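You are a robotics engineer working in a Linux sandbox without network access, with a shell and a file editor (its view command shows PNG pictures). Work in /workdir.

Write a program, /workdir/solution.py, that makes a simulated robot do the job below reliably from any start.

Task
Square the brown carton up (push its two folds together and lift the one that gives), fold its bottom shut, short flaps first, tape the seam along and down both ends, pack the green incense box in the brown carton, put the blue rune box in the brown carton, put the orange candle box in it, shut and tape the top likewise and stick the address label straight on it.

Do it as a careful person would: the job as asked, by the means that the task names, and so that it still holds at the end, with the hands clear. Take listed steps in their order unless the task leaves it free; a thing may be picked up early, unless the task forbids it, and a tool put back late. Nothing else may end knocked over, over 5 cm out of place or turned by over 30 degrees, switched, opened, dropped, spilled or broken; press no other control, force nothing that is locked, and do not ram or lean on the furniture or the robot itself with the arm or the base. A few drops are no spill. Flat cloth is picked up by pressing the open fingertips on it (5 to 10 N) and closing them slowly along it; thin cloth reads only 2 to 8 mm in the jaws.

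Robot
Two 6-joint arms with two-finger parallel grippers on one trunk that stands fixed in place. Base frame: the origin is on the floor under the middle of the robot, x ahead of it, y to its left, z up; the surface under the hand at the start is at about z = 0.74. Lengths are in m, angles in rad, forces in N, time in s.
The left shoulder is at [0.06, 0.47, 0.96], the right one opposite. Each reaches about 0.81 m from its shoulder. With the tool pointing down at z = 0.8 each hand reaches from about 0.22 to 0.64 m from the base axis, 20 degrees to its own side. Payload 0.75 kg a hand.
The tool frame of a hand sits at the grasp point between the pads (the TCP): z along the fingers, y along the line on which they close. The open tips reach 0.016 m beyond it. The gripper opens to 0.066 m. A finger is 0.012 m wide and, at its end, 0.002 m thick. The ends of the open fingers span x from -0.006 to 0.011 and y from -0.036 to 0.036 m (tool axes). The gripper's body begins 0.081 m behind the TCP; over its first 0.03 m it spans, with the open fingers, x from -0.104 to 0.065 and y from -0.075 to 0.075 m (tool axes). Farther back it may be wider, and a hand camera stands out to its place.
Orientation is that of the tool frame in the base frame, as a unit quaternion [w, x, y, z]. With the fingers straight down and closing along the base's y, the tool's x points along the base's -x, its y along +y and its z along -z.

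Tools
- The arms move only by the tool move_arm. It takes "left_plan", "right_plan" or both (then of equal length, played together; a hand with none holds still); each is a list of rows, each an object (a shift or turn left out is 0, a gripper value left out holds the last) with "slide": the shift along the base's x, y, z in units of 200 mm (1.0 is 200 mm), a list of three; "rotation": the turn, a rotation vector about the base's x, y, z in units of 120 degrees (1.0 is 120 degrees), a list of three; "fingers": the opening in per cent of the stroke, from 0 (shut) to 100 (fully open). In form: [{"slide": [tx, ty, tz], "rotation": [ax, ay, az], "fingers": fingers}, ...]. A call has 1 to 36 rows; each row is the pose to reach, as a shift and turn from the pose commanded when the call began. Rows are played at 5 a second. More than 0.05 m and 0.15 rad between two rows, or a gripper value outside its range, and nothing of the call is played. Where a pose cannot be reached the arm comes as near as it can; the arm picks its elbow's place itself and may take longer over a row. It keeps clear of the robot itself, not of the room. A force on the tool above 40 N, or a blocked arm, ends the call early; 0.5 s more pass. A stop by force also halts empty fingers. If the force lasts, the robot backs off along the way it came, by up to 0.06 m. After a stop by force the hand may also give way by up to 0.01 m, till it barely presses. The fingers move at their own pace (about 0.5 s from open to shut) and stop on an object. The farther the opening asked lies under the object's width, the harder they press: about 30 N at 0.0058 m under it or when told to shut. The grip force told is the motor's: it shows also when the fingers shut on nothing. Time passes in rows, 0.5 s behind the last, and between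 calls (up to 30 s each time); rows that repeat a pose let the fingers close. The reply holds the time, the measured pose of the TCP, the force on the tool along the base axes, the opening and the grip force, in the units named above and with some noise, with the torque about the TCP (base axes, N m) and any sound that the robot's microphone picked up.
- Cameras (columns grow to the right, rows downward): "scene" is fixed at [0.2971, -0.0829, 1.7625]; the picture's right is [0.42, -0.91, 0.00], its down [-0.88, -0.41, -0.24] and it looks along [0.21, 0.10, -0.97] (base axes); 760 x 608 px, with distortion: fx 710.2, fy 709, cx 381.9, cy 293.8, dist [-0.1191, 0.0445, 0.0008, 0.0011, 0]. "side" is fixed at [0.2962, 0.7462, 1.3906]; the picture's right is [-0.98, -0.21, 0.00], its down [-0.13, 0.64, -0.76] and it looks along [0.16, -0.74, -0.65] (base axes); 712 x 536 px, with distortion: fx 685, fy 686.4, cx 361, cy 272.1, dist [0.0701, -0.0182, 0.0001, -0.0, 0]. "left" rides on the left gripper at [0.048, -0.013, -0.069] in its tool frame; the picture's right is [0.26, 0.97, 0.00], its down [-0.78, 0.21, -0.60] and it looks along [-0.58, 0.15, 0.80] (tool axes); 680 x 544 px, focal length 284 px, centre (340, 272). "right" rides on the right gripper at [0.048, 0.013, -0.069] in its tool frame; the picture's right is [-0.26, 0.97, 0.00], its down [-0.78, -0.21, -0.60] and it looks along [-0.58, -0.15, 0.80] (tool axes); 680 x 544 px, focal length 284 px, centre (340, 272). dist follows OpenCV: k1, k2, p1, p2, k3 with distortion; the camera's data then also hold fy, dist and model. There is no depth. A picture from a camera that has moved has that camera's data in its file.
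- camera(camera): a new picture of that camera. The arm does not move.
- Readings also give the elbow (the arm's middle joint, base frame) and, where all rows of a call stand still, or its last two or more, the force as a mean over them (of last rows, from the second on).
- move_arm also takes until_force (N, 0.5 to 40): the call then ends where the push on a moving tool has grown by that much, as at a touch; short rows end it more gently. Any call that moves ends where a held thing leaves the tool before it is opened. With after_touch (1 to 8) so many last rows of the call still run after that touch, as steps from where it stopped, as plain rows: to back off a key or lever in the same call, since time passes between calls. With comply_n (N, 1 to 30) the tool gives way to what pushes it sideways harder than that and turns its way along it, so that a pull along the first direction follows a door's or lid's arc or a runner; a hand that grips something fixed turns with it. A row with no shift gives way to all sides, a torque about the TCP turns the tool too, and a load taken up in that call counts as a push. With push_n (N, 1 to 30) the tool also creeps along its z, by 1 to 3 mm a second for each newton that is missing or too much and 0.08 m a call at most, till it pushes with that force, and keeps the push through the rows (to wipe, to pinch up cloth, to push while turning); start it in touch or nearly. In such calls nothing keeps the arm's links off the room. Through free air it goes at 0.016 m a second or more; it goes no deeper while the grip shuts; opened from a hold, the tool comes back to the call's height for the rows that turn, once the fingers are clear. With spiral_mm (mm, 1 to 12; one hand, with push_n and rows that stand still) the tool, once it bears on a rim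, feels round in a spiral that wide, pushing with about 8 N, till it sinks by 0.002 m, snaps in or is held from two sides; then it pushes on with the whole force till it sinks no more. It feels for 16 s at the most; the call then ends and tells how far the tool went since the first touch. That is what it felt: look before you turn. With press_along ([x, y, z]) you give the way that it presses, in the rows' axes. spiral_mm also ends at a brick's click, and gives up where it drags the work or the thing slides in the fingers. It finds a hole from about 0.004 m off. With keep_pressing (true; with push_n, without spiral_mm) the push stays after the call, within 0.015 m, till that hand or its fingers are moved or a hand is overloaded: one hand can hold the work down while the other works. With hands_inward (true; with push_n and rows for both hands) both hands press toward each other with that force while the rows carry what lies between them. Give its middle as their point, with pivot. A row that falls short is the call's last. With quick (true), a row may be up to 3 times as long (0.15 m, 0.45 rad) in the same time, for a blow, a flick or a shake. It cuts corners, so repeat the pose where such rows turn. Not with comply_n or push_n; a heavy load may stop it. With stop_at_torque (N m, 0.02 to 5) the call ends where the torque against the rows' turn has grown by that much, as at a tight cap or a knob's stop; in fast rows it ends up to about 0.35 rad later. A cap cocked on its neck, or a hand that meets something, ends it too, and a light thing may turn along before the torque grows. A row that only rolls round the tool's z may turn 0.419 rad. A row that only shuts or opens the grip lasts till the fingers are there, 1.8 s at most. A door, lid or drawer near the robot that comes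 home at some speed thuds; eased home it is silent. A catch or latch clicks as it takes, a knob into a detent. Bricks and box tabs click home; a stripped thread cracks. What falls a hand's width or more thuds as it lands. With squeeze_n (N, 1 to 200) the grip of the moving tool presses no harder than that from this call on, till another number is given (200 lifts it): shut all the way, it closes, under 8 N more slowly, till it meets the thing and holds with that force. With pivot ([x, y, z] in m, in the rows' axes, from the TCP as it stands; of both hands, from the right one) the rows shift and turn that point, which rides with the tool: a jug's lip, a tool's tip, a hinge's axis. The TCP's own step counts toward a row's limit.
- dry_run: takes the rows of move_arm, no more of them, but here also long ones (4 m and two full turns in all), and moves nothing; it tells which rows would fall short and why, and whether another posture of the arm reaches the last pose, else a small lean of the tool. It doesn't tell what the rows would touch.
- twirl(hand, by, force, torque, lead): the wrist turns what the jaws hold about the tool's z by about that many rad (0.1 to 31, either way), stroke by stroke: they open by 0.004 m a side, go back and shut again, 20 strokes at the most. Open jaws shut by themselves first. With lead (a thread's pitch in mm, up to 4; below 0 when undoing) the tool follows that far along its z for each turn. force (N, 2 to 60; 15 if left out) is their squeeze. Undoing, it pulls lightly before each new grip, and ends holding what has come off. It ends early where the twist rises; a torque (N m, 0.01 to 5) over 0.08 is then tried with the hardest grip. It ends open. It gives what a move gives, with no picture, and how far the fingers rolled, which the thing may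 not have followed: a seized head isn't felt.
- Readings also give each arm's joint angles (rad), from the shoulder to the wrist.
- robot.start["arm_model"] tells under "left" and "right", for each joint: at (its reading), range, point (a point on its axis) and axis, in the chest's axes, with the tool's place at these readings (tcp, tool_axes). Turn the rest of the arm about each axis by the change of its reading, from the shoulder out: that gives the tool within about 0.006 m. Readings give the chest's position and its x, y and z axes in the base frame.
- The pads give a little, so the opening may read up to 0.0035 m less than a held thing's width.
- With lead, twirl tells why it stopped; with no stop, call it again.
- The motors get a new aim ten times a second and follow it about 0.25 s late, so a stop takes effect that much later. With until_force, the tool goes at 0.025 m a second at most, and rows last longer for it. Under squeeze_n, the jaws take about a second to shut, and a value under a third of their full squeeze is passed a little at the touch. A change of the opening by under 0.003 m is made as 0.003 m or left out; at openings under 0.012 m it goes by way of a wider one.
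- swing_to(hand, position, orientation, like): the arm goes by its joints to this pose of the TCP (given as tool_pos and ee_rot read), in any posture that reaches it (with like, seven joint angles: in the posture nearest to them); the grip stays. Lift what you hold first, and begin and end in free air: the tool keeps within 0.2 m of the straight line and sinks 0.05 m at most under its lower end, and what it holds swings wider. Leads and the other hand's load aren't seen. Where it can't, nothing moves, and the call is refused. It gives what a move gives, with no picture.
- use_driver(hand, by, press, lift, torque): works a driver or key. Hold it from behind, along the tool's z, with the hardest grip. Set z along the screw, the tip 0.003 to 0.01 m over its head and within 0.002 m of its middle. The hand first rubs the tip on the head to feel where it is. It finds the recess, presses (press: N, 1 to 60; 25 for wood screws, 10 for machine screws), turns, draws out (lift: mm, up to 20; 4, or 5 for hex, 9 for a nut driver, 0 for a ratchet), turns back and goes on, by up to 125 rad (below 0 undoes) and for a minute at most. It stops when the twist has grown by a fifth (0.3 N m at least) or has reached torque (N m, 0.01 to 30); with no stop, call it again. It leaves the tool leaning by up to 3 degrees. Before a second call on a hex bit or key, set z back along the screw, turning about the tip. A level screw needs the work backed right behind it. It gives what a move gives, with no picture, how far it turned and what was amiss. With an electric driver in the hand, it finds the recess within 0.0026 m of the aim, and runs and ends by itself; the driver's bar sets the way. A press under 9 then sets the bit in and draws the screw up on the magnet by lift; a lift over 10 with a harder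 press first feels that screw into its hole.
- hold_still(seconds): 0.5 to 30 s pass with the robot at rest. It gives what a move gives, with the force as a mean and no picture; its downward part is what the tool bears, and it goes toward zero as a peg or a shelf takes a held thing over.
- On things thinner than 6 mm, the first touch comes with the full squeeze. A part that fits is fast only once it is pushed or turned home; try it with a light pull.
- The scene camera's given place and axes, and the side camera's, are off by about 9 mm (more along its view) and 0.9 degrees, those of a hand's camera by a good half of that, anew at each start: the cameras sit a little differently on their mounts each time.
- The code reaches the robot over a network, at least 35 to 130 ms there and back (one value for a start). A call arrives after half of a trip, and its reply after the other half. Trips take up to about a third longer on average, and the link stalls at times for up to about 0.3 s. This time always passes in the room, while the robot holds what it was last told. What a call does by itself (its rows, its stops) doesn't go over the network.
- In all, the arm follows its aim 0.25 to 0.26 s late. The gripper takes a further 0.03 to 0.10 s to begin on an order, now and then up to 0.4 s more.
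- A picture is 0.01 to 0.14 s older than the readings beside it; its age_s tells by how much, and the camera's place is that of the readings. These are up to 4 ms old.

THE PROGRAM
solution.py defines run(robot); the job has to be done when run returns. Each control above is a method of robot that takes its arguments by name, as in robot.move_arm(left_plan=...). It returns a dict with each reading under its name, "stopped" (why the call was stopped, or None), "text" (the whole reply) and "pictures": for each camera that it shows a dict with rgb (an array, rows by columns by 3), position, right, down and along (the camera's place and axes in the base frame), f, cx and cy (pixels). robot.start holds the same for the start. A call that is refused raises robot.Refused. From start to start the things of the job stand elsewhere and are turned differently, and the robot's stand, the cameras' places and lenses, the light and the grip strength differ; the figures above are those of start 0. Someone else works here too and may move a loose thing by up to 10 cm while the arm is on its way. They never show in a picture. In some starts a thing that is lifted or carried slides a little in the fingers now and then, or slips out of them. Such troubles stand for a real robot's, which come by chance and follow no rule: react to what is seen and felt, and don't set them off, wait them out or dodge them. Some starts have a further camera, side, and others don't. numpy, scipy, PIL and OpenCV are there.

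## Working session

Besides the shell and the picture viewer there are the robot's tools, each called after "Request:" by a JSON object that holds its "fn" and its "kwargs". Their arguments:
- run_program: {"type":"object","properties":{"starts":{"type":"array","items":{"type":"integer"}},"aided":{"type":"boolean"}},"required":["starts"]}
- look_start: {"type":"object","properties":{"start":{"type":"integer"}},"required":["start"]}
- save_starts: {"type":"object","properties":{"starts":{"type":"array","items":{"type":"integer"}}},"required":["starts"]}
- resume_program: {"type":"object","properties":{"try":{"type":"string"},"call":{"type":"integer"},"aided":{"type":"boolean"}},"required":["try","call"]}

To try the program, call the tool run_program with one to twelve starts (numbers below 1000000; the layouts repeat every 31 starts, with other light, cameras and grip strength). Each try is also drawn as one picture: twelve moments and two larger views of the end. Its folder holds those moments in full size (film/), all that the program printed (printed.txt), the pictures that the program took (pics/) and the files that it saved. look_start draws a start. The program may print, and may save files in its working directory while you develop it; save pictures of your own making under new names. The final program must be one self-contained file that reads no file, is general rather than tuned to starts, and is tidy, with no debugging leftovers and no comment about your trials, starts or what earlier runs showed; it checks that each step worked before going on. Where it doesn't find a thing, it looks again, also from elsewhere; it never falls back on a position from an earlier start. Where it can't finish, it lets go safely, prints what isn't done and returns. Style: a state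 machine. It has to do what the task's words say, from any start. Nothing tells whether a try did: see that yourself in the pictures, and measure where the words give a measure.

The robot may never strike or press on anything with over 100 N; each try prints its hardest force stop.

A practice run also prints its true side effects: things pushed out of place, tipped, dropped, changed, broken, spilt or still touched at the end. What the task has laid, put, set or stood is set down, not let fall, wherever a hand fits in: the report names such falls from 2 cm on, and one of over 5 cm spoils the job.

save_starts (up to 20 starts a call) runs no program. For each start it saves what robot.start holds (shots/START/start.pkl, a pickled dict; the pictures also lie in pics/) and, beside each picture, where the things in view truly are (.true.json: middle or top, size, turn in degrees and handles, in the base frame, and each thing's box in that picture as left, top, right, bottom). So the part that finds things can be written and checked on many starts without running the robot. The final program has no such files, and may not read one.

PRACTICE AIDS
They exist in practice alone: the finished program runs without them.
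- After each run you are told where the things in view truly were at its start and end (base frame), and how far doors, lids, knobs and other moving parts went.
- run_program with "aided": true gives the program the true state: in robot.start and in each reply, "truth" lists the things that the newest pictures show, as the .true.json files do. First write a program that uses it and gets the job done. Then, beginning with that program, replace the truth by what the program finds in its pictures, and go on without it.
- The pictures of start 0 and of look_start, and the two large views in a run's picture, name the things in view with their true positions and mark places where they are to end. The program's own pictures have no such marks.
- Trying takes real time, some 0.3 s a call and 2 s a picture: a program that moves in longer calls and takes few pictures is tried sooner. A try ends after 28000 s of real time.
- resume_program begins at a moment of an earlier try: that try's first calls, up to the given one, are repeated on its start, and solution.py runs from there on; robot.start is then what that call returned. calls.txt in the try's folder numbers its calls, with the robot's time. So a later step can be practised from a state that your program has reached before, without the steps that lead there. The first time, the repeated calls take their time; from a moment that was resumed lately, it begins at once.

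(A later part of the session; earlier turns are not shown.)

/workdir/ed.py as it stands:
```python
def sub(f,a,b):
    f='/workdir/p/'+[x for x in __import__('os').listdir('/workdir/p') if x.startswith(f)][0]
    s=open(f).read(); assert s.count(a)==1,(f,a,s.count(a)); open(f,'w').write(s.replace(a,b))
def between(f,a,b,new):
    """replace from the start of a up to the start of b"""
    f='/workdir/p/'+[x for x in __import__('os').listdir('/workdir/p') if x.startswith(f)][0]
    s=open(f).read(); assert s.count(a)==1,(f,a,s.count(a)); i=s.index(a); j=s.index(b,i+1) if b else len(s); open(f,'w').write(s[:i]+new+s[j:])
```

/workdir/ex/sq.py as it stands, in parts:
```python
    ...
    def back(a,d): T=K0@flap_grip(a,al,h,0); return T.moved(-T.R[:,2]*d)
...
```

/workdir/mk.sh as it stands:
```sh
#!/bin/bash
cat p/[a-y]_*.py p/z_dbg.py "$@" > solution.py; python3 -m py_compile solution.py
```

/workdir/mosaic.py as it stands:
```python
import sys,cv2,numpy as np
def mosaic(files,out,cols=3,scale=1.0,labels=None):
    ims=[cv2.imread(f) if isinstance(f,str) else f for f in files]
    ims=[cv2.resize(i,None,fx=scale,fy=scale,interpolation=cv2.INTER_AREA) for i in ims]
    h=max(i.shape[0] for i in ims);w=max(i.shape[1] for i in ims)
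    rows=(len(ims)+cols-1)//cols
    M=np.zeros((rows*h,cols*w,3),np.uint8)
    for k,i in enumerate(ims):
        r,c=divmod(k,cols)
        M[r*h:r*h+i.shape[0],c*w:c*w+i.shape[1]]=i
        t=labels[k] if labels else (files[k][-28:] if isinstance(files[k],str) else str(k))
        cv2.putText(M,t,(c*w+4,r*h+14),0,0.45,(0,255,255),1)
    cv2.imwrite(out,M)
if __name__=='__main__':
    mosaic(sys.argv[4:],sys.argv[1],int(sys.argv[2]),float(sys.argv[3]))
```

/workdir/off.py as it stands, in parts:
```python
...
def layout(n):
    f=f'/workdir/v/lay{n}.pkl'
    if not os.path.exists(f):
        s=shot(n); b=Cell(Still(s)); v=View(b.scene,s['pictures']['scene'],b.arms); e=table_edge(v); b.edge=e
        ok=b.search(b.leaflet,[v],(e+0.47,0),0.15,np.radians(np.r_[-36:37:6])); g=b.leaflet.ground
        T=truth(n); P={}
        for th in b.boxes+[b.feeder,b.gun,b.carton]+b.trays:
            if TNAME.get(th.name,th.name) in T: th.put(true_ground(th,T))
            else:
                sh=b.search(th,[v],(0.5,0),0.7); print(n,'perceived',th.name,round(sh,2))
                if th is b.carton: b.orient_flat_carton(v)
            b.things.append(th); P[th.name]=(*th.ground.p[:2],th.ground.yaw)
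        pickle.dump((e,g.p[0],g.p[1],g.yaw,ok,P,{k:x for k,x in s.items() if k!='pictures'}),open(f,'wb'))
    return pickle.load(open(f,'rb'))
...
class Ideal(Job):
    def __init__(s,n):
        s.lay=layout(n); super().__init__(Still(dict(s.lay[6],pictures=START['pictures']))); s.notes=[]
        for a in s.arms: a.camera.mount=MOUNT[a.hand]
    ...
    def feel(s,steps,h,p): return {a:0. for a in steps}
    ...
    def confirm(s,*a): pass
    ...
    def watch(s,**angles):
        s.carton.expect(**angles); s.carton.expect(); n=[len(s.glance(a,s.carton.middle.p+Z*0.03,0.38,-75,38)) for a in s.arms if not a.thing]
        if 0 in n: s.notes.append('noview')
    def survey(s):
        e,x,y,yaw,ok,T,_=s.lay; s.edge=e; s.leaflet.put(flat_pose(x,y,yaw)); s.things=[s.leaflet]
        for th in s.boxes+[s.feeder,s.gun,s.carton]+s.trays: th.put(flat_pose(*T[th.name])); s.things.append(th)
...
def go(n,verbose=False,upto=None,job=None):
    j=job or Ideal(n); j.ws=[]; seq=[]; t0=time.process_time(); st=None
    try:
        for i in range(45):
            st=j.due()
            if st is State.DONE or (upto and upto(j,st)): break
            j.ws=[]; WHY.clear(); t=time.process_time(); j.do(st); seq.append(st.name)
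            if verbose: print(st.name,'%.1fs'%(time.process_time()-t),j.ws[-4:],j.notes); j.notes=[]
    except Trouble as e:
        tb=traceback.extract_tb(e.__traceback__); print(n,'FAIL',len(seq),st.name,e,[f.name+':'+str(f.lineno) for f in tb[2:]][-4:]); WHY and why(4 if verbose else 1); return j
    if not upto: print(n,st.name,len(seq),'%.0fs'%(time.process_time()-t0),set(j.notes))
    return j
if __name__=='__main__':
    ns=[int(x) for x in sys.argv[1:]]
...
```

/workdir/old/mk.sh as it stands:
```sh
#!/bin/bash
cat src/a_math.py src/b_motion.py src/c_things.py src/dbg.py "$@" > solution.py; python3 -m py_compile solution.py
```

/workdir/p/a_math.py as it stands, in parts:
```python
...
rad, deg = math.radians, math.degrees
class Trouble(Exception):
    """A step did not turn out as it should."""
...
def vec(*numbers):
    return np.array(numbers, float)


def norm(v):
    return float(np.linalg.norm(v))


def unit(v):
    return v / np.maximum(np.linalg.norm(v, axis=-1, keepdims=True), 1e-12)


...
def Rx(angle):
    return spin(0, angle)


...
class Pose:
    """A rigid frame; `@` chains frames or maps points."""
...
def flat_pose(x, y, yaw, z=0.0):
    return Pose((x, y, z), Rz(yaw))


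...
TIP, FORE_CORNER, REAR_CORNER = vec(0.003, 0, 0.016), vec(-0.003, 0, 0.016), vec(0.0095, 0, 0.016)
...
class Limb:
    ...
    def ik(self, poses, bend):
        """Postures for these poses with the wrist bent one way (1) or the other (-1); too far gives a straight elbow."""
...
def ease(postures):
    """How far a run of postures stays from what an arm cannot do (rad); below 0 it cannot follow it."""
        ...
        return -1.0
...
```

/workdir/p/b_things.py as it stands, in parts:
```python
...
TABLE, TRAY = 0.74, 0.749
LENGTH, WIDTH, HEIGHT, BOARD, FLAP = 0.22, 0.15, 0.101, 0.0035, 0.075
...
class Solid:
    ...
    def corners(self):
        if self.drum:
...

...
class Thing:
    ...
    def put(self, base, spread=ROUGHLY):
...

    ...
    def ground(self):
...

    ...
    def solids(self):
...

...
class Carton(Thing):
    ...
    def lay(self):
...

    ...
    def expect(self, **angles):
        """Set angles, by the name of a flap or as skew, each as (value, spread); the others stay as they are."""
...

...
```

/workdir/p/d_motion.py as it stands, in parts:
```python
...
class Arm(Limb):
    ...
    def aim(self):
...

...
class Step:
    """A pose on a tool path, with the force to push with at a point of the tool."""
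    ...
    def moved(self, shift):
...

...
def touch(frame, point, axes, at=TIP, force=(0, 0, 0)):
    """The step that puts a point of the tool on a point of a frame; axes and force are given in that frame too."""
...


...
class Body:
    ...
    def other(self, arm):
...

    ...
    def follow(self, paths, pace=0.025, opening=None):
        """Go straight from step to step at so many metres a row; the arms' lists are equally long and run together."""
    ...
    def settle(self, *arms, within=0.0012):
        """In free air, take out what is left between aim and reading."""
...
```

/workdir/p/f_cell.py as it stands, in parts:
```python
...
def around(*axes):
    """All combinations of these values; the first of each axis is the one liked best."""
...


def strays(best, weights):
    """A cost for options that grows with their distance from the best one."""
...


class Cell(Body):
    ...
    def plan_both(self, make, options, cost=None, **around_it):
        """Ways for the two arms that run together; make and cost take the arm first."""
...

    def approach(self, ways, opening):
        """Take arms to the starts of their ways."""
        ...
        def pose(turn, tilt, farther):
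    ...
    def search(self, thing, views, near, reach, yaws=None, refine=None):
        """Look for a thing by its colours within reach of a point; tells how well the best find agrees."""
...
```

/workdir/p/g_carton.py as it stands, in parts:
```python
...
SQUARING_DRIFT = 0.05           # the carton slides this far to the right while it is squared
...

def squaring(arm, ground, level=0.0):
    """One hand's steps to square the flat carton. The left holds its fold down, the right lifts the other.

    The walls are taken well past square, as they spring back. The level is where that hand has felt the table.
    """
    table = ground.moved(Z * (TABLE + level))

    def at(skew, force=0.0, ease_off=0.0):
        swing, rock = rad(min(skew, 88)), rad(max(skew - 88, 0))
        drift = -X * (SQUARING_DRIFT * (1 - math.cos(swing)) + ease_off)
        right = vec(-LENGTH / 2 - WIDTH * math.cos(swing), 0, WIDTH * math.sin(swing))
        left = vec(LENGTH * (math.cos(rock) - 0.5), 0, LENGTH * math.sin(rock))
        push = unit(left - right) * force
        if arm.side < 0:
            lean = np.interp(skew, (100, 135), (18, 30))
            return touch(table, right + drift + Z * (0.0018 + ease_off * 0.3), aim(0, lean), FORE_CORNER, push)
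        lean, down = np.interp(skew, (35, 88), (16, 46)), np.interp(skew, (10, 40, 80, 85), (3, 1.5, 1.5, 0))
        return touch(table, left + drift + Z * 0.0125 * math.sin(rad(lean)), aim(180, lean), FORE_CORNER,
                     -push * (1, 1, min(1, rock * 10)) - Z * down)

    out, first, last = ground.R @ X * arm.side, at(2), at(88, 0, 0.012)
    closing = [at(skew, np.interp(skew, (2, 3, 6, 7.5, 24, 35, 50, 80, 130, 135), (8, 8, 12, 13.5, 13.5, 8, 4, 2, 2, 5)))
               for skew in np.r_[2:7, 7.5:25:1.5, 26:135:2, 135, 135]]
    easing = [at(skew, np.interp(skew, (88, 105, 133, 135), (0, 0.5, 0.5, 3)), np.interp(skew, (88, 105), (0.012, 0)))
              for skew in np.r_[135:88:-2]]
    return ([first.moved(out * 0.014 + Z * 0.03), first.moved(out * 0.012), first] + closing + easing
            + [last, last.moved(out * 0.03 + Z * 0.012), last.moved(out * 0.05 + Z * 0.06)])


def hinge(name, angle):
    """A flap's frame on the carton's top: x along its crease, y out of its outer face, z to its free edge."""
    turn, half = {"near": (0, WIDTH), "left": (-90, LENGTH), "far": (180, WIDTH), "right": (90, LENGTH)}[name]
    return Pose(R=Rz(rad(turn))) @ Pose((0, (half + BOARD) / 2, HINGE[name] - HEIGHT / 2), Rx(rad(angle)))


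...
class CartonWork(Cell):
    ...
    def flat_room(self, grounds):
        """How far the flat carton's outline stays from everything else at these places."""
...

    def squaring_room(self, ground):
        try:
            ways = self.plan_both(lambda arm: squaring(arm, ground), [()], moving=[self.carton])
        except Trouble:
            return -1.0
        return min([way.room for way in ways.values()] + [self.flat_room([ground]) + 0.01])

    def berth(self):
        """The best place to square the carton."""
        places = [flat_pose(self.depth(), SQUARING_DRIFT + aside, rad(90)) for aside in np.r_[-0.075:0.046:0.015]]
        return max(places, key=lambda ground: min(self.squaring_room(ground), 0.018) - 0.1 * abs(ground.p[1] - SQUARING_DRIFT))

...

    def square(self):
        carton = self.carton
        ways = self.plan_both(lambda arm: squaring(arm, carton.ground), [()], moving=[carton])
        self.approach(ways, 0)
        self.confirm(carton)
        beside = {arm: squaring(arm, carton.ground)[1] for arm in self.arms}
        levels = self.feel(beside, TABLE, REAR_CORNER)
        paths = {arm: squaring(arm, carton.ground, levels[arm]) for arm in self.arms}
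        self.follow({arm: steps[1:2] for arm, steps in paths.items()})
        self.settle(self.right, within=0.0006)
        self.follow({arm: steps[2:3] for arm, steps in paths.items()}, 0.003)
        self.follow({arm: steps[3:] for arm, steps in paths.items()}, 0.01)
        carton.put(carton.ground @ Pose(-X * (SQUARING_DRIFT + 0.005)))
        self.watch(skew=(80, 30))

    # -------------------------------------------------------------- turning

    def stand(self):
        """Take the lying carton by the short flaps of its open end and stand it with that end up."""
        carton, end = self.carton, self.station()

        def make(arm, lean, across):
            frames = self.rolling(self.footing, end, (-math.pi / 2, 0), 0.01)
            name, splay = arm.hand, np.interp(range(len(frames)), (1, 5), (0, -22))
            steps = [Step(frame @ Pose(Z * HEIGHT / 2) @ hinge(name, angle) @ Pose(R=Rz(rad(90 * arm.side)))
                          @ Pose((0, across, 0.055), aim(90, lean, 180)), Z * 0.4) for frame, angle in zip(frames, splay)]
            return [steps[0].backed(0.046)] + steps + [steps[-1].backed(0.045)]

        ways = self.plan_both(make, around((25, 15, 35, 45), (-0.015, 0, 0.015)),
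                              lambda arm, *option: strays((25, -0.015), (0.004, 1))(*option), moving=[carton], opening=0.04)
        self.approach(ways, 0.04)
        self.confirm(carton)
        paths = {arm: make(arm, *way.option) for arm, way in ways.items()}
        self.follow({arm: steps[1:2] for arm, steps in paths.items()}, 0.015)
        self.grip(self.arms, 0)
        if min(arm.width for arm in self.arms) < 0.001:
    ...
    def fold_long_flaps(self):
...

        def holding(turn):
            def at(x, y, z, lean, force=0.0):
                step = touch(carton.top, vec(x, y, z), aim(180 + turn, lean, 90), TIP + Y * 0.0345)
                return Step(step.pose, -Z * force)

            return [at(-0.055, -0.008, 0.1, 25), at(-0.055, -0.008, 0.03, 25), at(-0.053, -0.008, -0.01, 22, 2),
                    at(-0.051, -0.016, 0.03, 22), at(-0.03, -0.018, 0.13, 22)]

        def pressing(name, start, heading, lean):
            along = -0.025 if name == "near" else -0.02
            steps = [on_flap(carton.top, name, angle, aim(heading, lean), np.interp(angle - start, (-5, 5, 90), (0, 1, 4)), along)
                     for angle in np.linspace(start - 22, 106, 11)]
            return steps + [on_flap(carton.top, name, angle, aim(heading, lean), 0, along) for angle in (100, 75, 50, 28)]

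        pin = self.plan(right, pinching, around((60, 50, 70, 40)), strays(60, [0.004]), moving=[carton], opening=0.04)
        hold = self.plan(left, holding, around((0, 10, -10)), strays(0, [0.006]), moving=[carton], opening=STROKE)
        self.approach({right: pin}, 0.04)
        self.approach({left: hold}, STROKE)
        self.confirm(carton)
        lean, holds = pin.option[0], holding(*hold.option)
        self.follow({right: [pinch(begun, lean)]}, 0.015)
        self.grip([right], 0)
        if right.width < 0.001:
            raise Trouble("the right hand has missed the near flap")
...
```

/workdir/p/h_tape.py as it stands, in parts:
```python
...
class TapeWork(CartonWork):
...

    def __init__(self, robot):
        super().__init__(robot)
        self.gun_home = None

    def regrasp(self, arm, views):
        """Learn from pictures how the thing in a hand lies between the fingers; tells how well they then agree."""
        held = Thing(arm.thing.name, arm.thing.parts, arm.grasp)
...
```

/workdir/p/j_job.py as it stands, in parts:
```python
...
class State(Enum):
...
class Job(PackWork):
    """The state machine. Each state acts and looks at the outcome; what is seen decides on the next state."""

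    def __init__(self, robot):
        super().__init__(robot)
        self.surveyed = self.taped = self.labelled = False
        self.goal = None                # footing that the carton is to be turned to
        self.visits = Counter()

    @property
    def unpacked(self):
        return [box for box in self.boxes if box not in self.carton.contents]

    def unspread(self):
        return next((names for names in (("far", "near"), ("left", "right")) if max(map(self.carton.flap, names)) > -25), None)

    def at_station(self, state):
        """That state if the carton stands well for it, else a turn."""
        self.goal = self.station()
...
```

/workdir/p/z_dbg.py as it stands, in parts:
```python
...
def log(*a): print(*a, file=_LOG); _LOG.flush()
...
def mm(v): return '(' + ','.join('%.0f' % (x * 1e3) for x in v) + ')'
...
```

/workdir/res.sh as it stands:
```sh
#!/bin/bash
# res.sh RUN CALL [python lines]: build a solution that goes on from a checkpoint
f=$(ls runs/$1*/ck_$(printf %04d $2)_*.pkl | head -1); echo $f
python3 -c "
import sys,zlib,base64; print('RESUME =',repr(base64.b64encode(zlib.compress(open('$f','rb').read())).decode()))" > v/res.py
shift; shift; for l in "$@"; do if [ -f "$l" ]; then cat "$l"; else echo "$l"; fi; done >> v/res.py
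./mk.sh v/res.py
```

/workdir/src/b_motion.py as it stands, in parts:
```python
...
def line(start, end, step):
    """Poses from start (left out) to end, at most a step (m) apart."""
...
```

```bash
cd /workdir && export OMP_NUM_THREADS=1 OPENBLAS_NUM_THREADS=1 && python3 - <<'EOF'
from ed import *
between('g_','def squaring(arm, ground','def hinge(name', '''def squaring(arm, ground, level=0.0):
    """One hand's steps to square the flat carton, in stages. The left holds its fold down, the right lifts the other.

    The walls are taken well past square, as they spring back. The level is that of the table for this hand.
    """
    table = ground.moved(Z * (TABLE + level))

    def at(skew, force=0.0, ease_off=0.0):
        swing, rock = rad(min(skew, 88)), rad(max(skew - 88, 0))
        drift = -X * (SQUARING_DRIFT * (1 - math.cos(swing)) + ease_off)
        right = vec(-LENGTH / 2 - WIDTH * math.cos(swing), 0, WIDTH * math.sin(swing))
        left = vec(LENGTH * (math.cos(rock) - 0.5), 0, LENGTH * math.sin(rock))
        push = unit(left - right) * force
        if arm.side < 0:
            lean = np.interp(skew, (100, 135), (18, 30))
            return touch(table, right + drift + Z * (0.0028 + ease_off * 0.3), aim(0, lean), FORE_CORNER, push)
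        lean, down = np.interp(skew, (35, 88), (16, 46)), np.interp(skew, (10, 40, 80, 85), (3, 1.5, 1.5, 0))
        return touch(table, left + drift + Z * 0.0125 * math.sin(rad(lean)), aim(180, lean), FORE_CORNER,
                     -push * (1, 1, min(1, rock * 10)) - Z * down)

    def closing(*skews):
        return [at(skew, np.interp(skew, (2, 3, 6, 7.5, 24, 35, 50, 80, 130, 135), (8, 9, 13.5, 15, 15, 8, 4, 2, 2, 5)))
                for skew in np.r_[skews]]

    out, first, last = ground.R @ X * arm.side, at(2), at(88, 0, 0.012)
    easing = [at(skew, np.interp(skew, (88, 105, 133, 135), (0, 0.5, 0.5, 3)), np.interp(skew, (88, 105), (0.012, 0)))
              for skew in np.r_[135:88:-2]]
    return {"beside": [first.moved(out * 0.014 + Z * 0.03), first.moved(out * 0.012)], "touch": [first],
            "press": closing(2, 3), "break": closing(slice(4, 7), slice(7.5, 25, 1.5), slice(26, 37, 2)),
            "swing": closing(slice(38, 135, 2), 135, 135) + easing,
            "leave": [last, last.moved(out * 0.03 + Z * 0.012), last.moved(out * 0.05 + Z * 0.06)]}


''')
sub('g_','''    @property
    def footing(self):''','''    def __init__(self, robot):
        super().__init__(robot)
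        self.fold_bias = 0.0            # how much higher than usual the right hand takes its fold

    @property
    def footing(self):''')
between('g_','    def squaring_room(self','    def berth(self','''    def squaring_ways(self, ground):
        return self.plan_both(lambda arm: sum(squaring(arm, ground).values(), []), [()], moving=[self.carton])

    def squaring_room(self, ground):
        try:
            ways = self.squaring_ways(ground)
        except Trouble:
            return -1.0
        return min([way.room for way in ways.values()] + [self.flat_room([ground]) + 0.01])

''')
between('g_','    def square(self):','    # -------------------------------------------------------------- turning','''    def square(self):
        """Push the folds together. Taken too low the right one does not give, taken too high the finger slips over it."""
        carton, left, right = self.carton, self.left, self.right
        self.approach(self.squaring_ways(carton.ground), 0)
        self.confirm(carton)
        levels = self.feel({arm: squaring(arm, carton.ground)["beside"][-1] for arm in self.arms}, TABLE, REAR_CORNER)
        levels[right] += self.fold_bias
        stages = {arm: squaring(arm, carton.ground, levels[arm]) for arm in self.arms}

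        def stage(name, pace):
            """Tells how much farther apart than meant the fingertips then are."""
            self.follow({arm: stages[arm][name] for arm in self.arms}, pace)
            return norm(left.pose @ FORE_CORNER - right.pose @ FORE_CORNER) - norm(left.aim @ FORE_CORNER - right.aim @ FORE_CORNER)

        self.follow({arm: stages[arm]["beside"][1:] for arm in self.arms})
        self.settle(right, within=0.0006)
        stage("touch", 0.003)
        gap = stage("press", 0.01)
        log('   press gap', mm([gap]), st(left), st(right))
        if gap > -0.012:
            gap = stage("break", 0.01)
        log('   break gap', mm([gap]), st(left), st(right))
        if abs(gap) > 0.012:
            self.fold_bias += math.copysign(0.0013, gap)
            if gap > 0:
                self.follow({arm: [Step(step.pose, step.force * 0.6, step.at).moved(0) for step in stages[arm]["break"][::-4]]
                             for arm in self.arms}, 0.01)
            self.follow({arm: stages[arm]["beside"][:1] for arm in self.arms}, 0.01)
            raise Trouble("the carton has stayed flat")
        stage("swing", 0.01)
        stage("leave", 0.01)
        carton.put(carton.ground @ Pose(-X * (SQUARING_DRIFT + 0.005)))
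        self.watch(skew=(80, 30))

''')
EOF
grep -n "def \|sweep" ex/*long* 2>/dev/null | head; ls ex; python3 - <<'EOF'
import sys; sys.argv=['x']
exec(open('/workdir/off.py').read().split("if __name__")[0])
j=go(6,False,lambda j,s:s is State.LONG_FLAPS)
for x,h in((0.431,89),(0.42,90),(0.45,90)):
    import copy
    j.carton.put(flat_pose(x,0,rad(h)))
    c=j.carton
    for roll in (90,-90):
      for turn in (-20,-10,0,10,20,30):
        for lean in (10,18,25,35):
            def at(x,y,z,l): return touch(c.top,vec(x,y,z),aim(180+turn,l,roll),TIP+Y*0.0345*np.sign(roll))
            st=[at(-0.055,-0.008,0.1,lean),at(-0.055,-0.008,0.03,lean),at(-0.053,-0.008,-0.01,lean-3),at(-0.051,-0.016,0.03,lean-3),at(-0.03,-0.018,0.13,lean-3)]
            e=max(ease(j.left.ik([s.pose for s in st],b)) for b in(1,-1))
            print('%5.2f'%e,end=' ')
        print('|',end='')
      print(x,roll)
EOF
```

```text
cl.py
cl2.py
d1.py
e10.py
e11.py
e12.py
e13.py
e14.py
e15.py
e16.py
e17.py
e18.py
e19.py
e2.py
e20.py
e21.py
e22.py
e23.py
e24.py
e25.py
e26.py
e27.py
e28.py
e29.py
e3.py
e30.py
e31.py
e32.py
e33.py
e34.py
e35.py
e36.py
e37.py
e38.py
e39.py
e4.py
e40.py
e41.py
e42.py
e5.py
e6.py
e7.py
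e8.py
e9.py
fl.py
fl2.py
fl3.py
fold.py
gun.py
gun2.py
lb.py
pk.py
sent.py
sq.py
tp.pyTraceback (most recent call last):
  File "<stdin>", line 3, in <module>
  File "<string>", line 81, in go
  File "/workdir/p/j_job.py", line 80, in do
    {State.SURVEY: self.begin, State.LINE_UP: self.line_up, State.SQUARE: self.square, State.STAND: self.stand,
    ~~~~~~~~~~~~~~~~~~~~~~~~~~~~~~~~~~~~~~~~~~~~~~~~~~~~~~~~~~~~~~~~~~~~~~~~~~~~~~~~~~~~~~~~~~~~~~~~~~~~~~~~~~~
    ...<3 lines>...
     State.PICK: lambda: self.pick(self.unpacked[0]), State.STOW: lambda: self.stow(self.left if self.left.thing else self.right),
     ~~~~~~~~~~~~~~~~~~~~~~~~~~~~~~~~~~~~~~~~~~~~~~~~~~~~~~~~~~~~~~~~~~~~~~~~~~~~~~~~~~~~~~~~~~~~~~~~~~~~~~~~~~~~~~~~~~~~~~~~~~~~~
     State.LABEL: self.finish, State.RECOVER: self.recover}[state]()
     ~~~~~~~~~~~~~~~~~~~~~~~~~~~~~~~~~~~~~~~~~~~~~~~~~~~~~~~~~~~~~^^
  File "/workdir/p/g_carton.py", line 159, in square
    log('   press gap', mm([gap]), st(left), st(right))
    ^^^
NameError: name 'log' is not defined. Did you mean: 'lg'?
```

```bash
cd /workdir && cat core.py | cut -c1-200; cat ex/fl3.py | cut -c1-220
```

```text
"""offline loader of the program's parts"""
import glob,json,pickle,sys,os,time
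for _f in sorted(glob.glob('/workdir/p/[a-y]_*.py')): exec(compile(open(_f).read(),_f,'exec'))
from mosaic import mosaic
np.set_printoptions(precision=4, suppress=True, linewidth=170)
class Still:
    class Refused(Exception): pass
    def __init__(s,start): s.start=start
def shot(n): return pickle.load(open(f'/workdir/shots/{n}/start.pkl','rb'))
def truth(s):
    th={}
    for f in glob.glob(f'/workdir/shots/{s}/pics/*.true.json'):
        for t in json.load(open(f))['things']: th[t['name']]=t
    return th
def draw(view,things,scale=1,reach=2,others=None):
    im=np.clip(view.rgb[...,::-1],0,255); im=(255*(im/255.)**0.8).astype('u1').copy()
    im=cv2.resize(im,None,fx=scale,fy=scale,interpolation=cv2.INTER_CUBIC)
    for t in things:
        o=Outline(view,t,solids_of(others or things,t)).match(reach)
        for p,c,r in zip(o.pixels,o.clarity,o.rim):
            cv2.circle(im,tuple(np.int32((p+0.5)*scale*8-4)),8,((0,255,0) if r else (255,255,0)) if c>0.5 else (0,0,255),-1,shift=3)
    return im
def pic(f):
    d=json.load(open(f[:-4]+'.json')); d['rgb']=cv2.imread(f)[...,::-1].copy()
    for k in('position','right','down','along','dist'):
        if k in d: d[k]=np.array(d[k],float)
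    return d
def replay(d,cls=None,upto=10**9):
    start,rec=pickle.load(open(d+'/rec.pkl','rb'))[:2]; start=dict(start,pictures={c:pic(f'{d}/pics/000_{c}.png') for c in('left','right','scene')})
    b=(cls or Cell)(Still(start)); views=[]; files=[f for f in sorted(glob.glob(d+'/pics/*.png'),key=lambda f:int(f.split('/')[-1].split('_')[0])) if '/000_' not in f]; T={t['name']:t for t in start.g
    for i,(name,cam,r) in enumerate(rec[:upto]):
        if 'left_tool_pos' in r:
            for a in b.arms: a.take(r)
        if name=='camera':
            views.append(View({'scene':b.scene,'left':b.left.camera,'right':b.right.camera}[cam],pic(files[len(views)]),b.arms)); views[-1].call=i+1; views[-1].truth={t['name']:t for t in r.get('truth
        for t in r.get('truth',[]): T.setdefault(t['name'],t)
    return b,views,T
def tground(t,turn=0): return flat_pose(t['centre'][0],t['centre'][1],rad(t['yaw']+turn))
DATA=['runs/063_start6']+sorted(glob.glob('runs/064_*'))
def bridge(b,U,rest=73):
    L,R=b.left,b.right; A=(L,R)
    FAR=vec(0.003,0.0345,0.016)
    def r_(n): log(n,fl(b)); log('    ',st(L)); log('    ',st(R)); true_carton(b)
    def w(x,z,lam,F=0): return at_pt(U@vec(x,-0.008,z),U.R@aim(180,lam,90),FAR),-Z*F,vec(0,0,0.016)
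    def lf(s,f,x,F=0.0,r=0.058,a=R):
        t=rad(f); p=vec(x,s*(0.07675-r*math.sin(t)+0.00175*math.cos(t)),0.0008+r*math.cos(t)+0.00175*math.sin(t)); n=vec(0,-s*math.cos(t),-math.sin(t))
        Rt=aim(175,48) if a is L else aim(-25,50)
        return at_pt(U@p,U.R@Rt,MID),U.R@n*F,MID
    def pin(f,back=0,V=0):
        F=U@Pose((0,0.07675,0.0008),Rx(rad(f))); T=F@Pose((-0.085,0,0.05),aim(0,60))
        return T.moved(-T.R[:,2]*back),-Z*V,T.inv()@(F@vec(-0.06,0,0))
    q=branch(L,[w(-0.055,0.09,25)[0],w(-0.05,0,20)[0]]); st_=b.joint_path(L,q); st_[0].opening=0.066; b.play({L:st_})
    q=branch(R,[pin(0,0.06)[0],pin(0)[0],pin(65)[0]]); st_=b.joint_path(R,q); st_[0].opening=0.04; b.play({R:st_})
    b.settle(R); b.go({R:pin(0)[0]},0.015); b.grip(R,0); pushes(b,{R:[pin(0,0,4)]}); r_('pinched')
    b.go({L:w(-0.055,0.03,25)[0]}); b.settle(L); cam(b,'side')
    pushes(b,{L:[w(-0.055+0.002*u,0.03-0.04*u,25-3*u,2*u) for u in np.linspace(0,1,7)[1:]]}); r_('held'); cam(b,'side'); f0=0
    for e in(15,30,50):
        pushes(b,{R:[pin(f,0,5) for f in np.linspace(f0,e,int((e-f0)/6)+2)[1:]]}); r_('at %d'%e); f0=e
    cam(b,'side')
    b.go({L:[w(-0.051,0.03,22)[0].moved(-U.R@Y*0.008),w(-0.03,0.13,22)[0].moved(-U.R@Y*0.01)]},0.012); r_('out'); cam(b,'side')
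    pushes(b,{R:[pin(f,0,5) for f in (55,60,65)]}); r_('at 65')
    b.go({L:w(0.1,0.15,30)[0]})
    q=branch(L,[lf(-1,-20,0.02,a=L)[0].moved(Z*0.035),lf(-1,0,0.02,a=L)[0],lf(-1,90,0.02,a=L)[0]]); st_=b.joint_path(L,q); st_[0].opening=0; b.play({L:st_}); f0=-20
    b.go({L:lf(-1,-20,0.0,a=L)[0]})
    for e in(20,50,90,105):
        pushes(b,{L:[lf(-1,f,0.0+0.02*f/100,np.interp(f,[-5,5,90],[0,1,4]),a=L) for f in np.linspace(f0,e,int((e-f0)/6)+2)[1:]]}); r_('at %d'%e); f0=e
    cam(b,'side')
    pushes(b,{R:[pin(f,0,2) for f in (55,45,38)]}); b.grip(R,0.02); b.go({R:[pin(38,0.07)[0],pin(38,0.07)[0].moved(Z*0.04+U.R@Y*0.03)]}); r_('let go')
    b.go({R:lf(1,15,-0.025)[0]},opening=0.0); f0=15
    for e in(60,90,105):
        pushes(b,{R:[lf(1,f,-0.025,np.interp(f,[30,40,90],[0,1,4])) for f in np.linspace(f0,e,int((e-f0)/6)+2)[1:]]}); r_('at %d'%e); f0=e
    cam(b,'side')
    pushes(b,{L:[lf(-1,f,0.02,a=L) for f in np.linspace(100,30,9)],R:[lf(1,f,-0.025) for f in np.linspace(100,30,9)]}); r_('rest')
    b.go({a:a.aim.moved(Z*0.05+U.R@X*a.side*0.1) for a in A}); cam(b,'side','scene'); true_carton(b)
```

```bash
cd /workdir && export OMP_NUM_THREADS=1 OPENBLAS_NUM_THREADS=1 && cat >> core.py <<'EOF'
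def log(*a): pass
def mm(v): return '(' + ','.join('%.0f' % (x * 1e3) for x in v) + ')'
def st(a): return ''
EOF
sed -i 's/seq=\[\]; t0=time.process_time(); st=None/seq=[]; t0=time.process_time(); st=None/' off.py
cat > t10.py <<'EOF'
import sys; sys.argv=['x']
exec(open('/workdir/off.py').read().split("if __name__")[0])
j=go(6,False,lambda j,s:s is State.LONG_FLAPS)
c=j.carton
for x,h in((0.42,90),(0.45,90),(0.42,70),(0.42,110)):
    c.put(flat_pose(x,0,rad(h)))
    for roll in (90,-90):
      for turn in (-20,-10,0,10,20,30):
        for lean in (10,18,25,35):
            def at(x,y,z,l): return touch(c.top,vec(x,y,z),aim(180+turn,l,roll),TIP+Y*0.0345*np.sign(roll))
            s_=[at(-0.055,-0.008,0.1,lean),at(-0.055,-0.008,0.03,lean),at(-0.053,-0.008,-0.01,lean-3),at(-0.051,-0.016,0.03,lean-3),at(-0.03,-0.018,0.13,lean-3)]
            e=max(ease(j.left.ik([s.pose for s in s_],b)) for b in(1,-1))
            print('%3.0f'%(100*e),end=' ')
        print('|',end='')
      print(x,h,roll)
c.put(flat_pose(0.42,0,rad(90)))
def at(x,y,z,l,turn=0,roll=90): return touch(c.top,vec(x,y,z),aim(180+turn,l,roll),TIP+Y*0.0345*np.sign(roll))
print(j.left.ik([at(-0.055,-0.008,z,25).pose for z in (0.1,0.03,-0.01)],1))
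EOF
python3 t10.py
```

```text
-68 -56 -46 -32 |-62 -48 -36  13 |-58 -41 -19  36 |-54 -36  11  49 |-52 -32  22  51 |-51 -30  27  46 |0.42 90 90
-71 -59 -50 -36 |-65 -51 -39   5 |-60 -43 -29  32 |-56 -38   5  47 |-53 -33  19  52 |-51 -31  26  46 |0.42 90 -90
-81 -70 -60 -47 |-75 -61 -49 -33 |-70 -54 -40   9 |-67 -48 -32  30 |-64 -44 -19  42 |-62 -41  -1  48 |0.45 90 90
-85 -73 -64 -50 |-78 -64 -52 -36 |-73 -56 -42   1 |-69 -50 -34  26 |-65 -45 -28  40 |-63 -42  -4  47 |0.45 90 -90
-78 -72 -67 -59 |-71 -62 -54 -44 |-65 -53 -43 -29 |-59 -45 -33  21 |-55 -38  -2  41 |-52 -33  17  53 |0.42 70 90
-81 -76 -71 -63 |-75 -66 -58 -47 |-68 -56 -46 -32 |-62 -48 -35  14 |-57 -41 -14  37 |-53 -35  13  51 |0.42 70 -90
-58 -41 -28  34 |-54 -36  10  49 |-52 -32  22  54 |-50 -30  27  48 |-50 -30  28  47 |-52 -31  24  52 |0.42 110 90
-60 -44 -30  30 |-56 -38   4  46 |-53 -33  19  55 |-51 -31  26  48 |-50 -30  28  47 |-51 -31  26  51 |0.42 110 -90
[[ 0.8359  0.7649  0.5949  0.2893  1.4537 -2.2918]
 [ 0.8359  0.7301  0.8934  0.3087  1.2016 -2.3716]
 [ 0.8359  0.7515  0.9885  0.3251  1.0909 -2.4115]]
```

```bash
cd /workdir && export OMP_NUM_THREADS=1 OPENBLAS_NUM_THREADS=1 && cat > t10.py <<'EOF'
import sys; sys.argv=['x']
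exec(open('/workdir/off.py').read().split("if __name__")[0])
j=Ideal(6); j.survey(); c=j.carton; c.stand(); c.expect(skew=(90,0))
for x in (0.40,0.42,0.45):
  for h in (90,100,110):
    for y in (0,0.03,0.06):
      c.put(flat_pose(x,y,rad(h)))
      for turn,tilt in ((0,0),(10,0),(10,6),(0,10)):
            def at(x,y,z,l): return touch(c.top,vec(x,y,z),Rx(-rad(tilt))@aim(180+turn,l,90),TIP+Y*0.0345)
            lean=25
            s_=[at(-0.055,-0.008,0.07,lean),at(-0.055,-0.008,0.03,lean),at(-0.053,-0.008,-0.01,lean-3),at(-0.051,-0.016,0.03,lean-3),at(-0.03,-0.018,0.07,lean)]
            e=max(ease(j.left.ik([s.pose for s in s_],b)) for b in(1,-1))
            print('%3.0f'%(100*e),end=' ')
      print('|',end='')
    print(x,h)
for n in range(31):
    e,x,y,yaw,ok,P,_=layout(n); k=Ideal(n); k.survey()
    ys=[min(s.corners()[:,1].min() for s in t.solids()) for t in k.boxes+[k.feeder,k.trays[0]]]
    yg=[max(s.corners()[:,1].max() for s in t.solids()) for t in [k.gun,k.trays[1]]]
    print(n,'edge %.2f leaf %.2f'%(e,x),'left %.2f tray %.2f'%(min(ys[:4]),ys[4]),'right %.2f %.2f'%tuple(yg),end=' ; ' if n%2==0 else '\n')
EOF
python3 t10.py
```

```text
 43  52  57  56 | 56  61  65  57 | 49  69  60  50 |0.4 90
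 49  54  57  56 | 60  62  63  63 | 67  67  58  58 |0.4 100
 53  54  56  56 | 61  63  64  63 | 68  64  58  57 |0.4 110
 29  42  52  50 | 50  56  61  54 | 48  64  64  48 |0.42 90
 37  45  52  52 | 55  58  61  60 | 62  66  61  61 |0.42 100
 43  47  51  52 | 57  59  60  60 | 65  66  61  60 |0.42 110
 -2  20  36  32 | 30  43  53  51 | 46  56  61  44 |0.45 90
 13  26  38  35 | 38  48  54  53 | 54  58  62  61 |0.45 100
 22  29  37  36 | 45  50  53  53 | 57  59  62  62 |0.45 110
0 edge 0.33 leaf 0.75 left -0.36 tray 0.21 right -0.44 -0.25 ; 1 edge 0.24 leaf 0.62 left -0.53 tray 0.21 right -0.28 -0.26
2 edge 0.30 leaf 0.74 left -0.58 tray 0.28 right -0.30 -0.25 ; 3 edge 0.36 leaf 0.74 left -0.62 tray 0.22 right -0.24 -0.21
4 edge 0.25 leaf 0.65 left -0.51 tray 0.17 right -0.46 -0.31 ; 5 edge 0.33 leaf 0.70 left -0.48 tray 0.29 right -0.18 -0.16
6 edge 0.30 leaf 0.73 left -0.48 tray 0.19 right -0.42 -0.26 ; 7 edge 0.30 leaf 0.70 left -0.52 tray -0.26 right -0.25 -0.23
8 edge 0.29 leaf 0.65 left -0.39 tray -0.53 right -0.40 -0.27 ; 9 edge 0.30 leaf 0.70 left -0.55 tray 0.19 right -0.30 -0.28
10 edge 0.26 leaf 0.66 left -0.60 tray 0.17 right -0.29 -0.27 ; 11 edge 0.34 leaf 0.77 left -0.61 tray 0.19 right -0.28 -0.26
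12 edge 0.28 leaf 0.66 left -0.51 tray -0.56 right -0.27 -0.25 ; 13 edge 0.32 leaf 0.74 left -0.53 tray 0.22 right -0.26 -0.26
14 edge 0.23 leaf 0.63 left -0.55 tray -0.56 right -0.28 -0.24 ; 15 edge 0.25 leaf 0.68 left -0.43 tray -0.64 right -0.31 -0.26
16 edge 0.18 leaf 0.60 left -0.51 tray 0.27 right -0.26 -0.20 ; 17 edge 0.26 leaf 0.65 left -0.43 tray 0.19 right -0.42 -0.28
18 edge 0.30 leaf 0.65 left -0.37 tray -0.46 right -0.38 -0.23 ; 19 edge 0.34 leaf 0.77 left -0.37 tray -0.43 right -0.36 -0.26
20 edge 0.24 leaf 0.66 left -0.48 tray 0.20 right -0.37 -0.28 ; 21 edge 0.30 leaf 0.63 left -0.41 tray 0.19 right -0.44 -0.30
22 edge 0.24 leaf 0.65 left -0.43 tray -0.59 right -0.26 -0.24 ; 23 edge 0.30 leaf 0.74 left -0.53 tray 0.16 right -0.45 -0.38
24 edge 0.30 leaf 0.68 left -0.37 tray -0.45 right -0.38 -0.26 ; 25 edge 0.29 leaf 0.73 left -0.42 tray 0.19 right -0.46 -0.27
26 edge 0.29 leaf 0.62 left -0.55 tray 0.27 right -0.26 -0.21 ; 27 edge 0.22 leaf 0.65 left -0.56 tray -0.62 right -0.29 -0.22
28 edge 0.20 leaf 0.63 left -0.63 tray -0.57 right -0.32 -0.31 ; 29 edge 0.30 leaf 0.69 left -0.52 tray 0.24 right -0.26 -0.20
30 edge 0.29 leaf 0.71 left -0.54 tray 0.22 right -0.30 -0.28 ; 
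```

```bash
cd /workdir && export OMP_NUM_THREADS=1 OPENBLAS_NUM_THREADS=1 && cat > t11.py <<'EOF'
import sys; sys.argv=['x']
exec(open('/workdir/off.py').read().split("if __name__")[0])
ims=[]
for n in range(31):
    k=Ideal(n); k.survey(); im=np.full((150,330,3),255,'u1')
    def px(p): return np.int32(np.c_[165-p[:,1]*220,(0.85-p[:,0])*220])
    cv2.line(im,(0,int((0.85-k.edge)*220)),(330,int((0.85-k.edge)*220)),(150,150,150))
    col={'green':(0,160,0),'blue':(255,0,0),'orange':(0,140,255),'card':(120,170,200),'white':(180,180,180),'dark':(40,40,40),'red':(0,0,220),'tape':(0,200,220),None:(99,99,99)}
    for t in k.trays+[k.leaflet,k.carton,k.gun]+k.boxes+[k.feeder]:
        for s in sorted(t.solids(),key=lambda s:s.pose.p[2]):
            h=cv2.convexHull(px(s.corners()))
            cv2.polylines(im,[h],True,col[s.colour]) if t in k.trays+[k.leaflet,k.carton] else cv2.fillConvexPoly(im,h,col[s.colour])
    cv2.putText(im,str(n),(3,14),0,0.5,(0,0,0)); cv2.rectangle(im,(0,0),(329,149),(0,0,0)); ims.append(im)
ims+= [ims[0]*0]*4
cv2.imwrite('v/lay.png',np.vstack([np.hstack(ims[i:i+5]) for i in range(0,35,5)]))
EOF
python3 t11.py
```

```text
(no output)
```

View /workdir/v/lay.png

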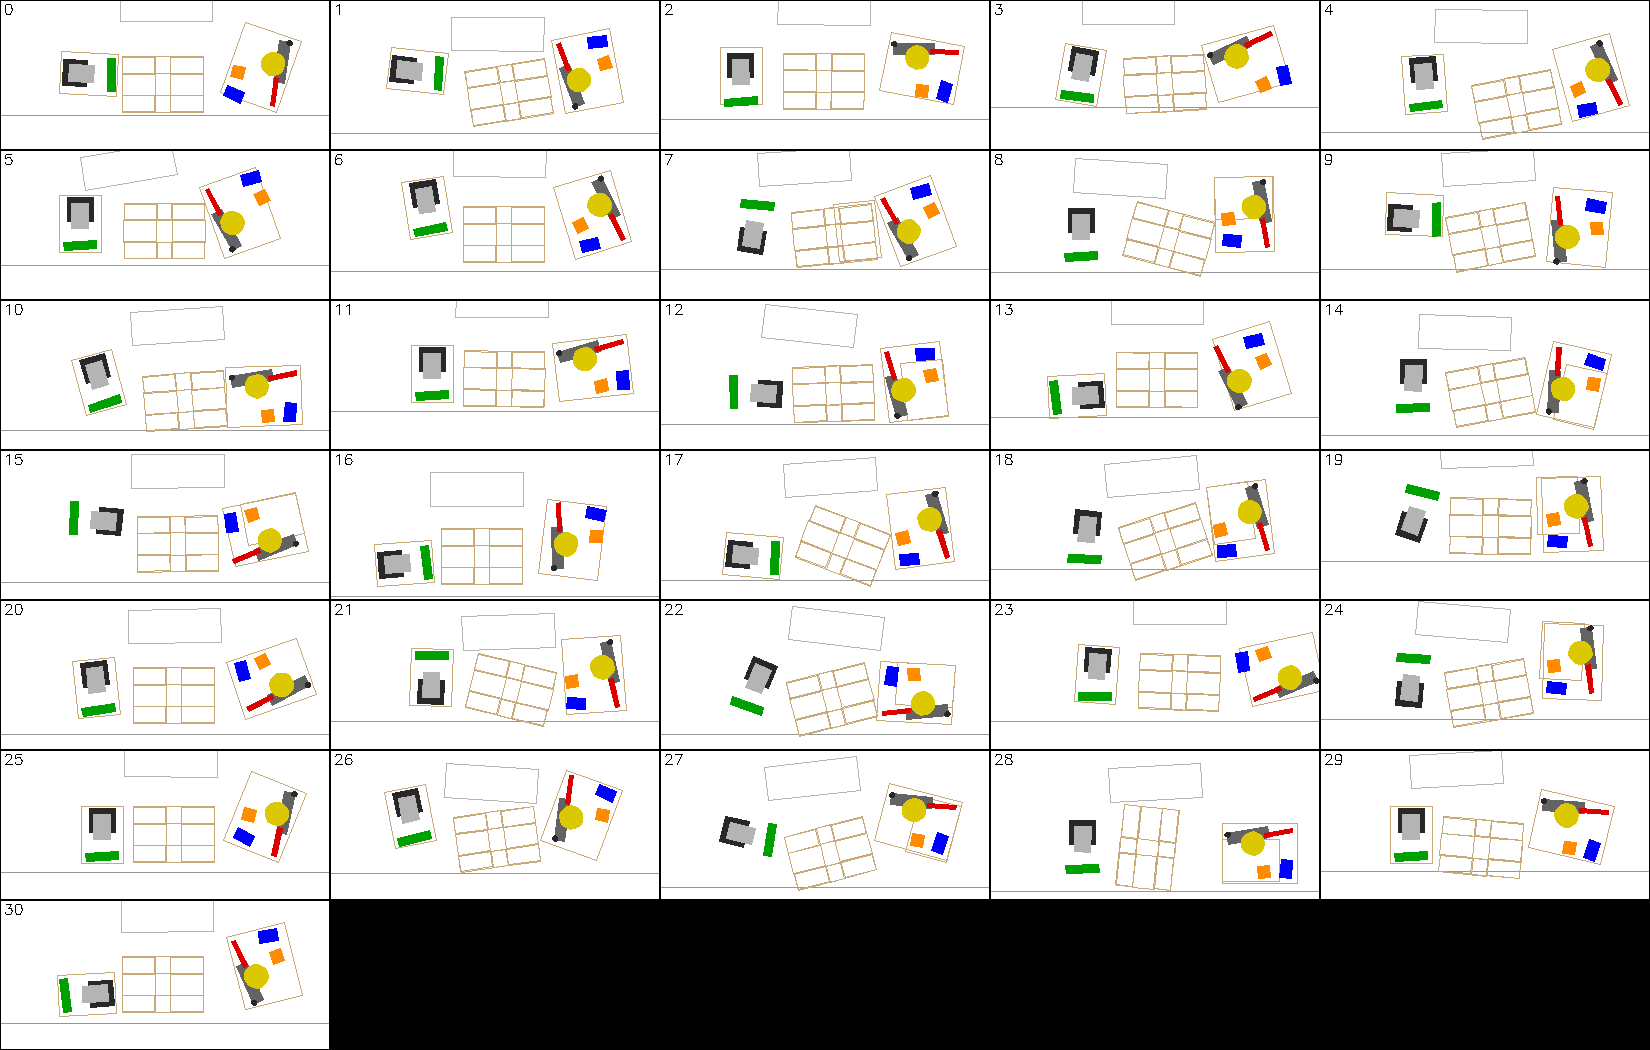

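```bash
cd /workdir && export OMP_NUM_THREADS=1 OPENBLAS_NUM_THREADS=1 && python3 - <<'EOF'
from ed import *
s=open('off.py').read()
s=s.replace("sh=b.search(th,[v],(0.5,0),0.7); print","sh=b.search(th,[v],*(((b.feeder,b.gun)[b.trays.index(th)].centre,0.13) if th in b.trays else ((0.5,0),0.7))); print")
open('off.py','w').write(s)
between('g_','        def holding(turn):','        def pressing(name','''        def holding(turn, tilt):
            def at(x, y, z, lean, force=0.0):
                step = touch(carton.top, vec(x, y, z), Rx(-rad(tilt)) @ aim(180 + turn, lean, 90), TIP + Y * 0.0345)
                return Step(step.pose, -Z * force)

            return [at(-0.055, -0.008, 0.085, 28), at(-0.055, -0.008, 0.03, 25), at(-0.053, -0.008, -0.01, 22, 2),
                    at(-0.051, -0.016, 0.03, 22), at(-0.03, -0.022, 0.07, 24), at(0.02, -0.03, 0.13, 30)]

''')
sub('g_','''around((0, 10, -10)), strays(0, [0.006]), moving''','''around((0, 6, 12), (0, 4, 8)), strays(0, (0.005, 0.006)), moving''')
EOF
for n in 7 8 12 14 15 18 19 22 24 27 28; do rm v/lay$n.pkl; done
(python3 off.py $(seq 0 15) > v/o1.txt 2>&1 &  python3 off.py $(seq 16 30) > v/o2.txt 2>&1; wait); cat v/o1.txt v/o2.txt | cut -c1-250
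```

```text
0 LINE_UP 45 39s set()
1 LINE_UP 45 44s set()
2 DONE 27 12s set()
3 FAIL 23 TURN the right arm has no way to do this ['clamping:219', 'plan_both:69', 'plan:48', 'plan:62']
   (50, 50) bend -1 ease -0.02 at 14.0/15 hi1 room -21 at 14.0 ball 4 vs dark [ 0.57 -0.26  0.78] -21
4 FAIL 11 TIP_OVER the left arm has no way to do this ['clamping:219', 'plan_both:69', 'plan:48', 'plan:62']
   (80, 8) bend -1 ease 0.35 at 12.0/15 hi1 room -6 at 14.0 ball 6 vs white [0.5  0.28 0.82] -6
5 FAIL 8 TAPE no free way for the right arm ['tape:194', 'carry_gun:84', 'travel:46', 'route:92']
6 DONE 28 14s set()
7 perceived order board 0.6
7 LINE_UP 45 46s set()
8 perceived tape gun 0.96
8 perceived order board 0.88
8 perceived tape gun board 0.93
8 DONE 28 14s set()
9 LINE_UP 45 35s set()
10 LINE_UP 45 38s set()
11 DONE 28 12s set()
12 perceived order board 0.96
12 perceived tape gun board 0.9
12 LINE_UP 45 27s set()
13 LINE_UP 45 39s set()
14 perceived order board 1.0
14 LINE_UP 45 45s set()
15 perceived brown carton 0.93
15 perceived order board 0.96
15 perceived tape gun board 0.97
15 LINE_UP 45 31s set()
16 DONE 28 15s set()
17 DONE 28 14s set()
18 perceived tape gun 0.95
18 perceived order board 0.87
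18 perceived tape gun board 0.98
18 LINE_UP 45 39s set()
19 perceived tape gun 0.93
19 perceived order board 0.7
19 FAIL 15 PICK the left arm has no way to do this ['<lambda>:84', 'pick:48', 'plan:48', 'plan:62']
   (180, 10, 0, 0) bend 1 ease -0.47 at 2.0/3 lo2 room -1000 at 0.0 
20 FAIL 11 TIP_OVER the left arm has no way to do this ['clamping:219', 'plan_both:69', 'plan:48', 'plan:62']
   (65, 8) bend -1 ease 0.33 at 12.0/15 hi1 room -3 at 14.0 ball 6 vs dark [0.51 0.32 0.79] -3
21 LINE_UP 45 39s set()
22 perceived tape gun 0.94
22 perceived order board 0.95
22 perceived tape gun board 0.89
22 LINE_UP 45 40s set()
23 FAIL 10 TIP_OVER the left arm has no way to do this ['clamping:219', 'plan_both:69', 'plan:48', 'plan:62']
   (80, 12) bend -1 ease 0.38 at 12.0/15 hi1 room 2 at 14.0 ball -6 vs dark [0.58 0.26 0.79] 2
24 perceived tape gun 0.95
24 perceived order board 0.73
24 LINE_UP 45 46s set()
25 LINE_UP 45 37s set()
26 LINE_UP 45 50s set()
27 perceived order board 0.89
27 LINE_UP 45 39s set()
28 perceived order board 0.94
28 LINE_UP 45 44s set()
29 LINE_UP 45 46s set()
30 FAIL 11 TIP_OVER the left arm has no way to do this ['clamping:219', 'plan_both:69', 'plan:48', 'plan:62']
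   (35, 15) bend -1 ease 0.28 at 12.0/15 hi1 room -7 at 13.7 ball 5 vs dark [0.42 0.29 0.79] -7
```

```bash
cd /workdir && ./res.sh 065 166 "OPT['stop']=lambda j,s: s in (State.TIP_OVER,) or j.visits[State.RECOVER]>0"
```

```text
runs/065_start6/ck_0166_END.pkl
```

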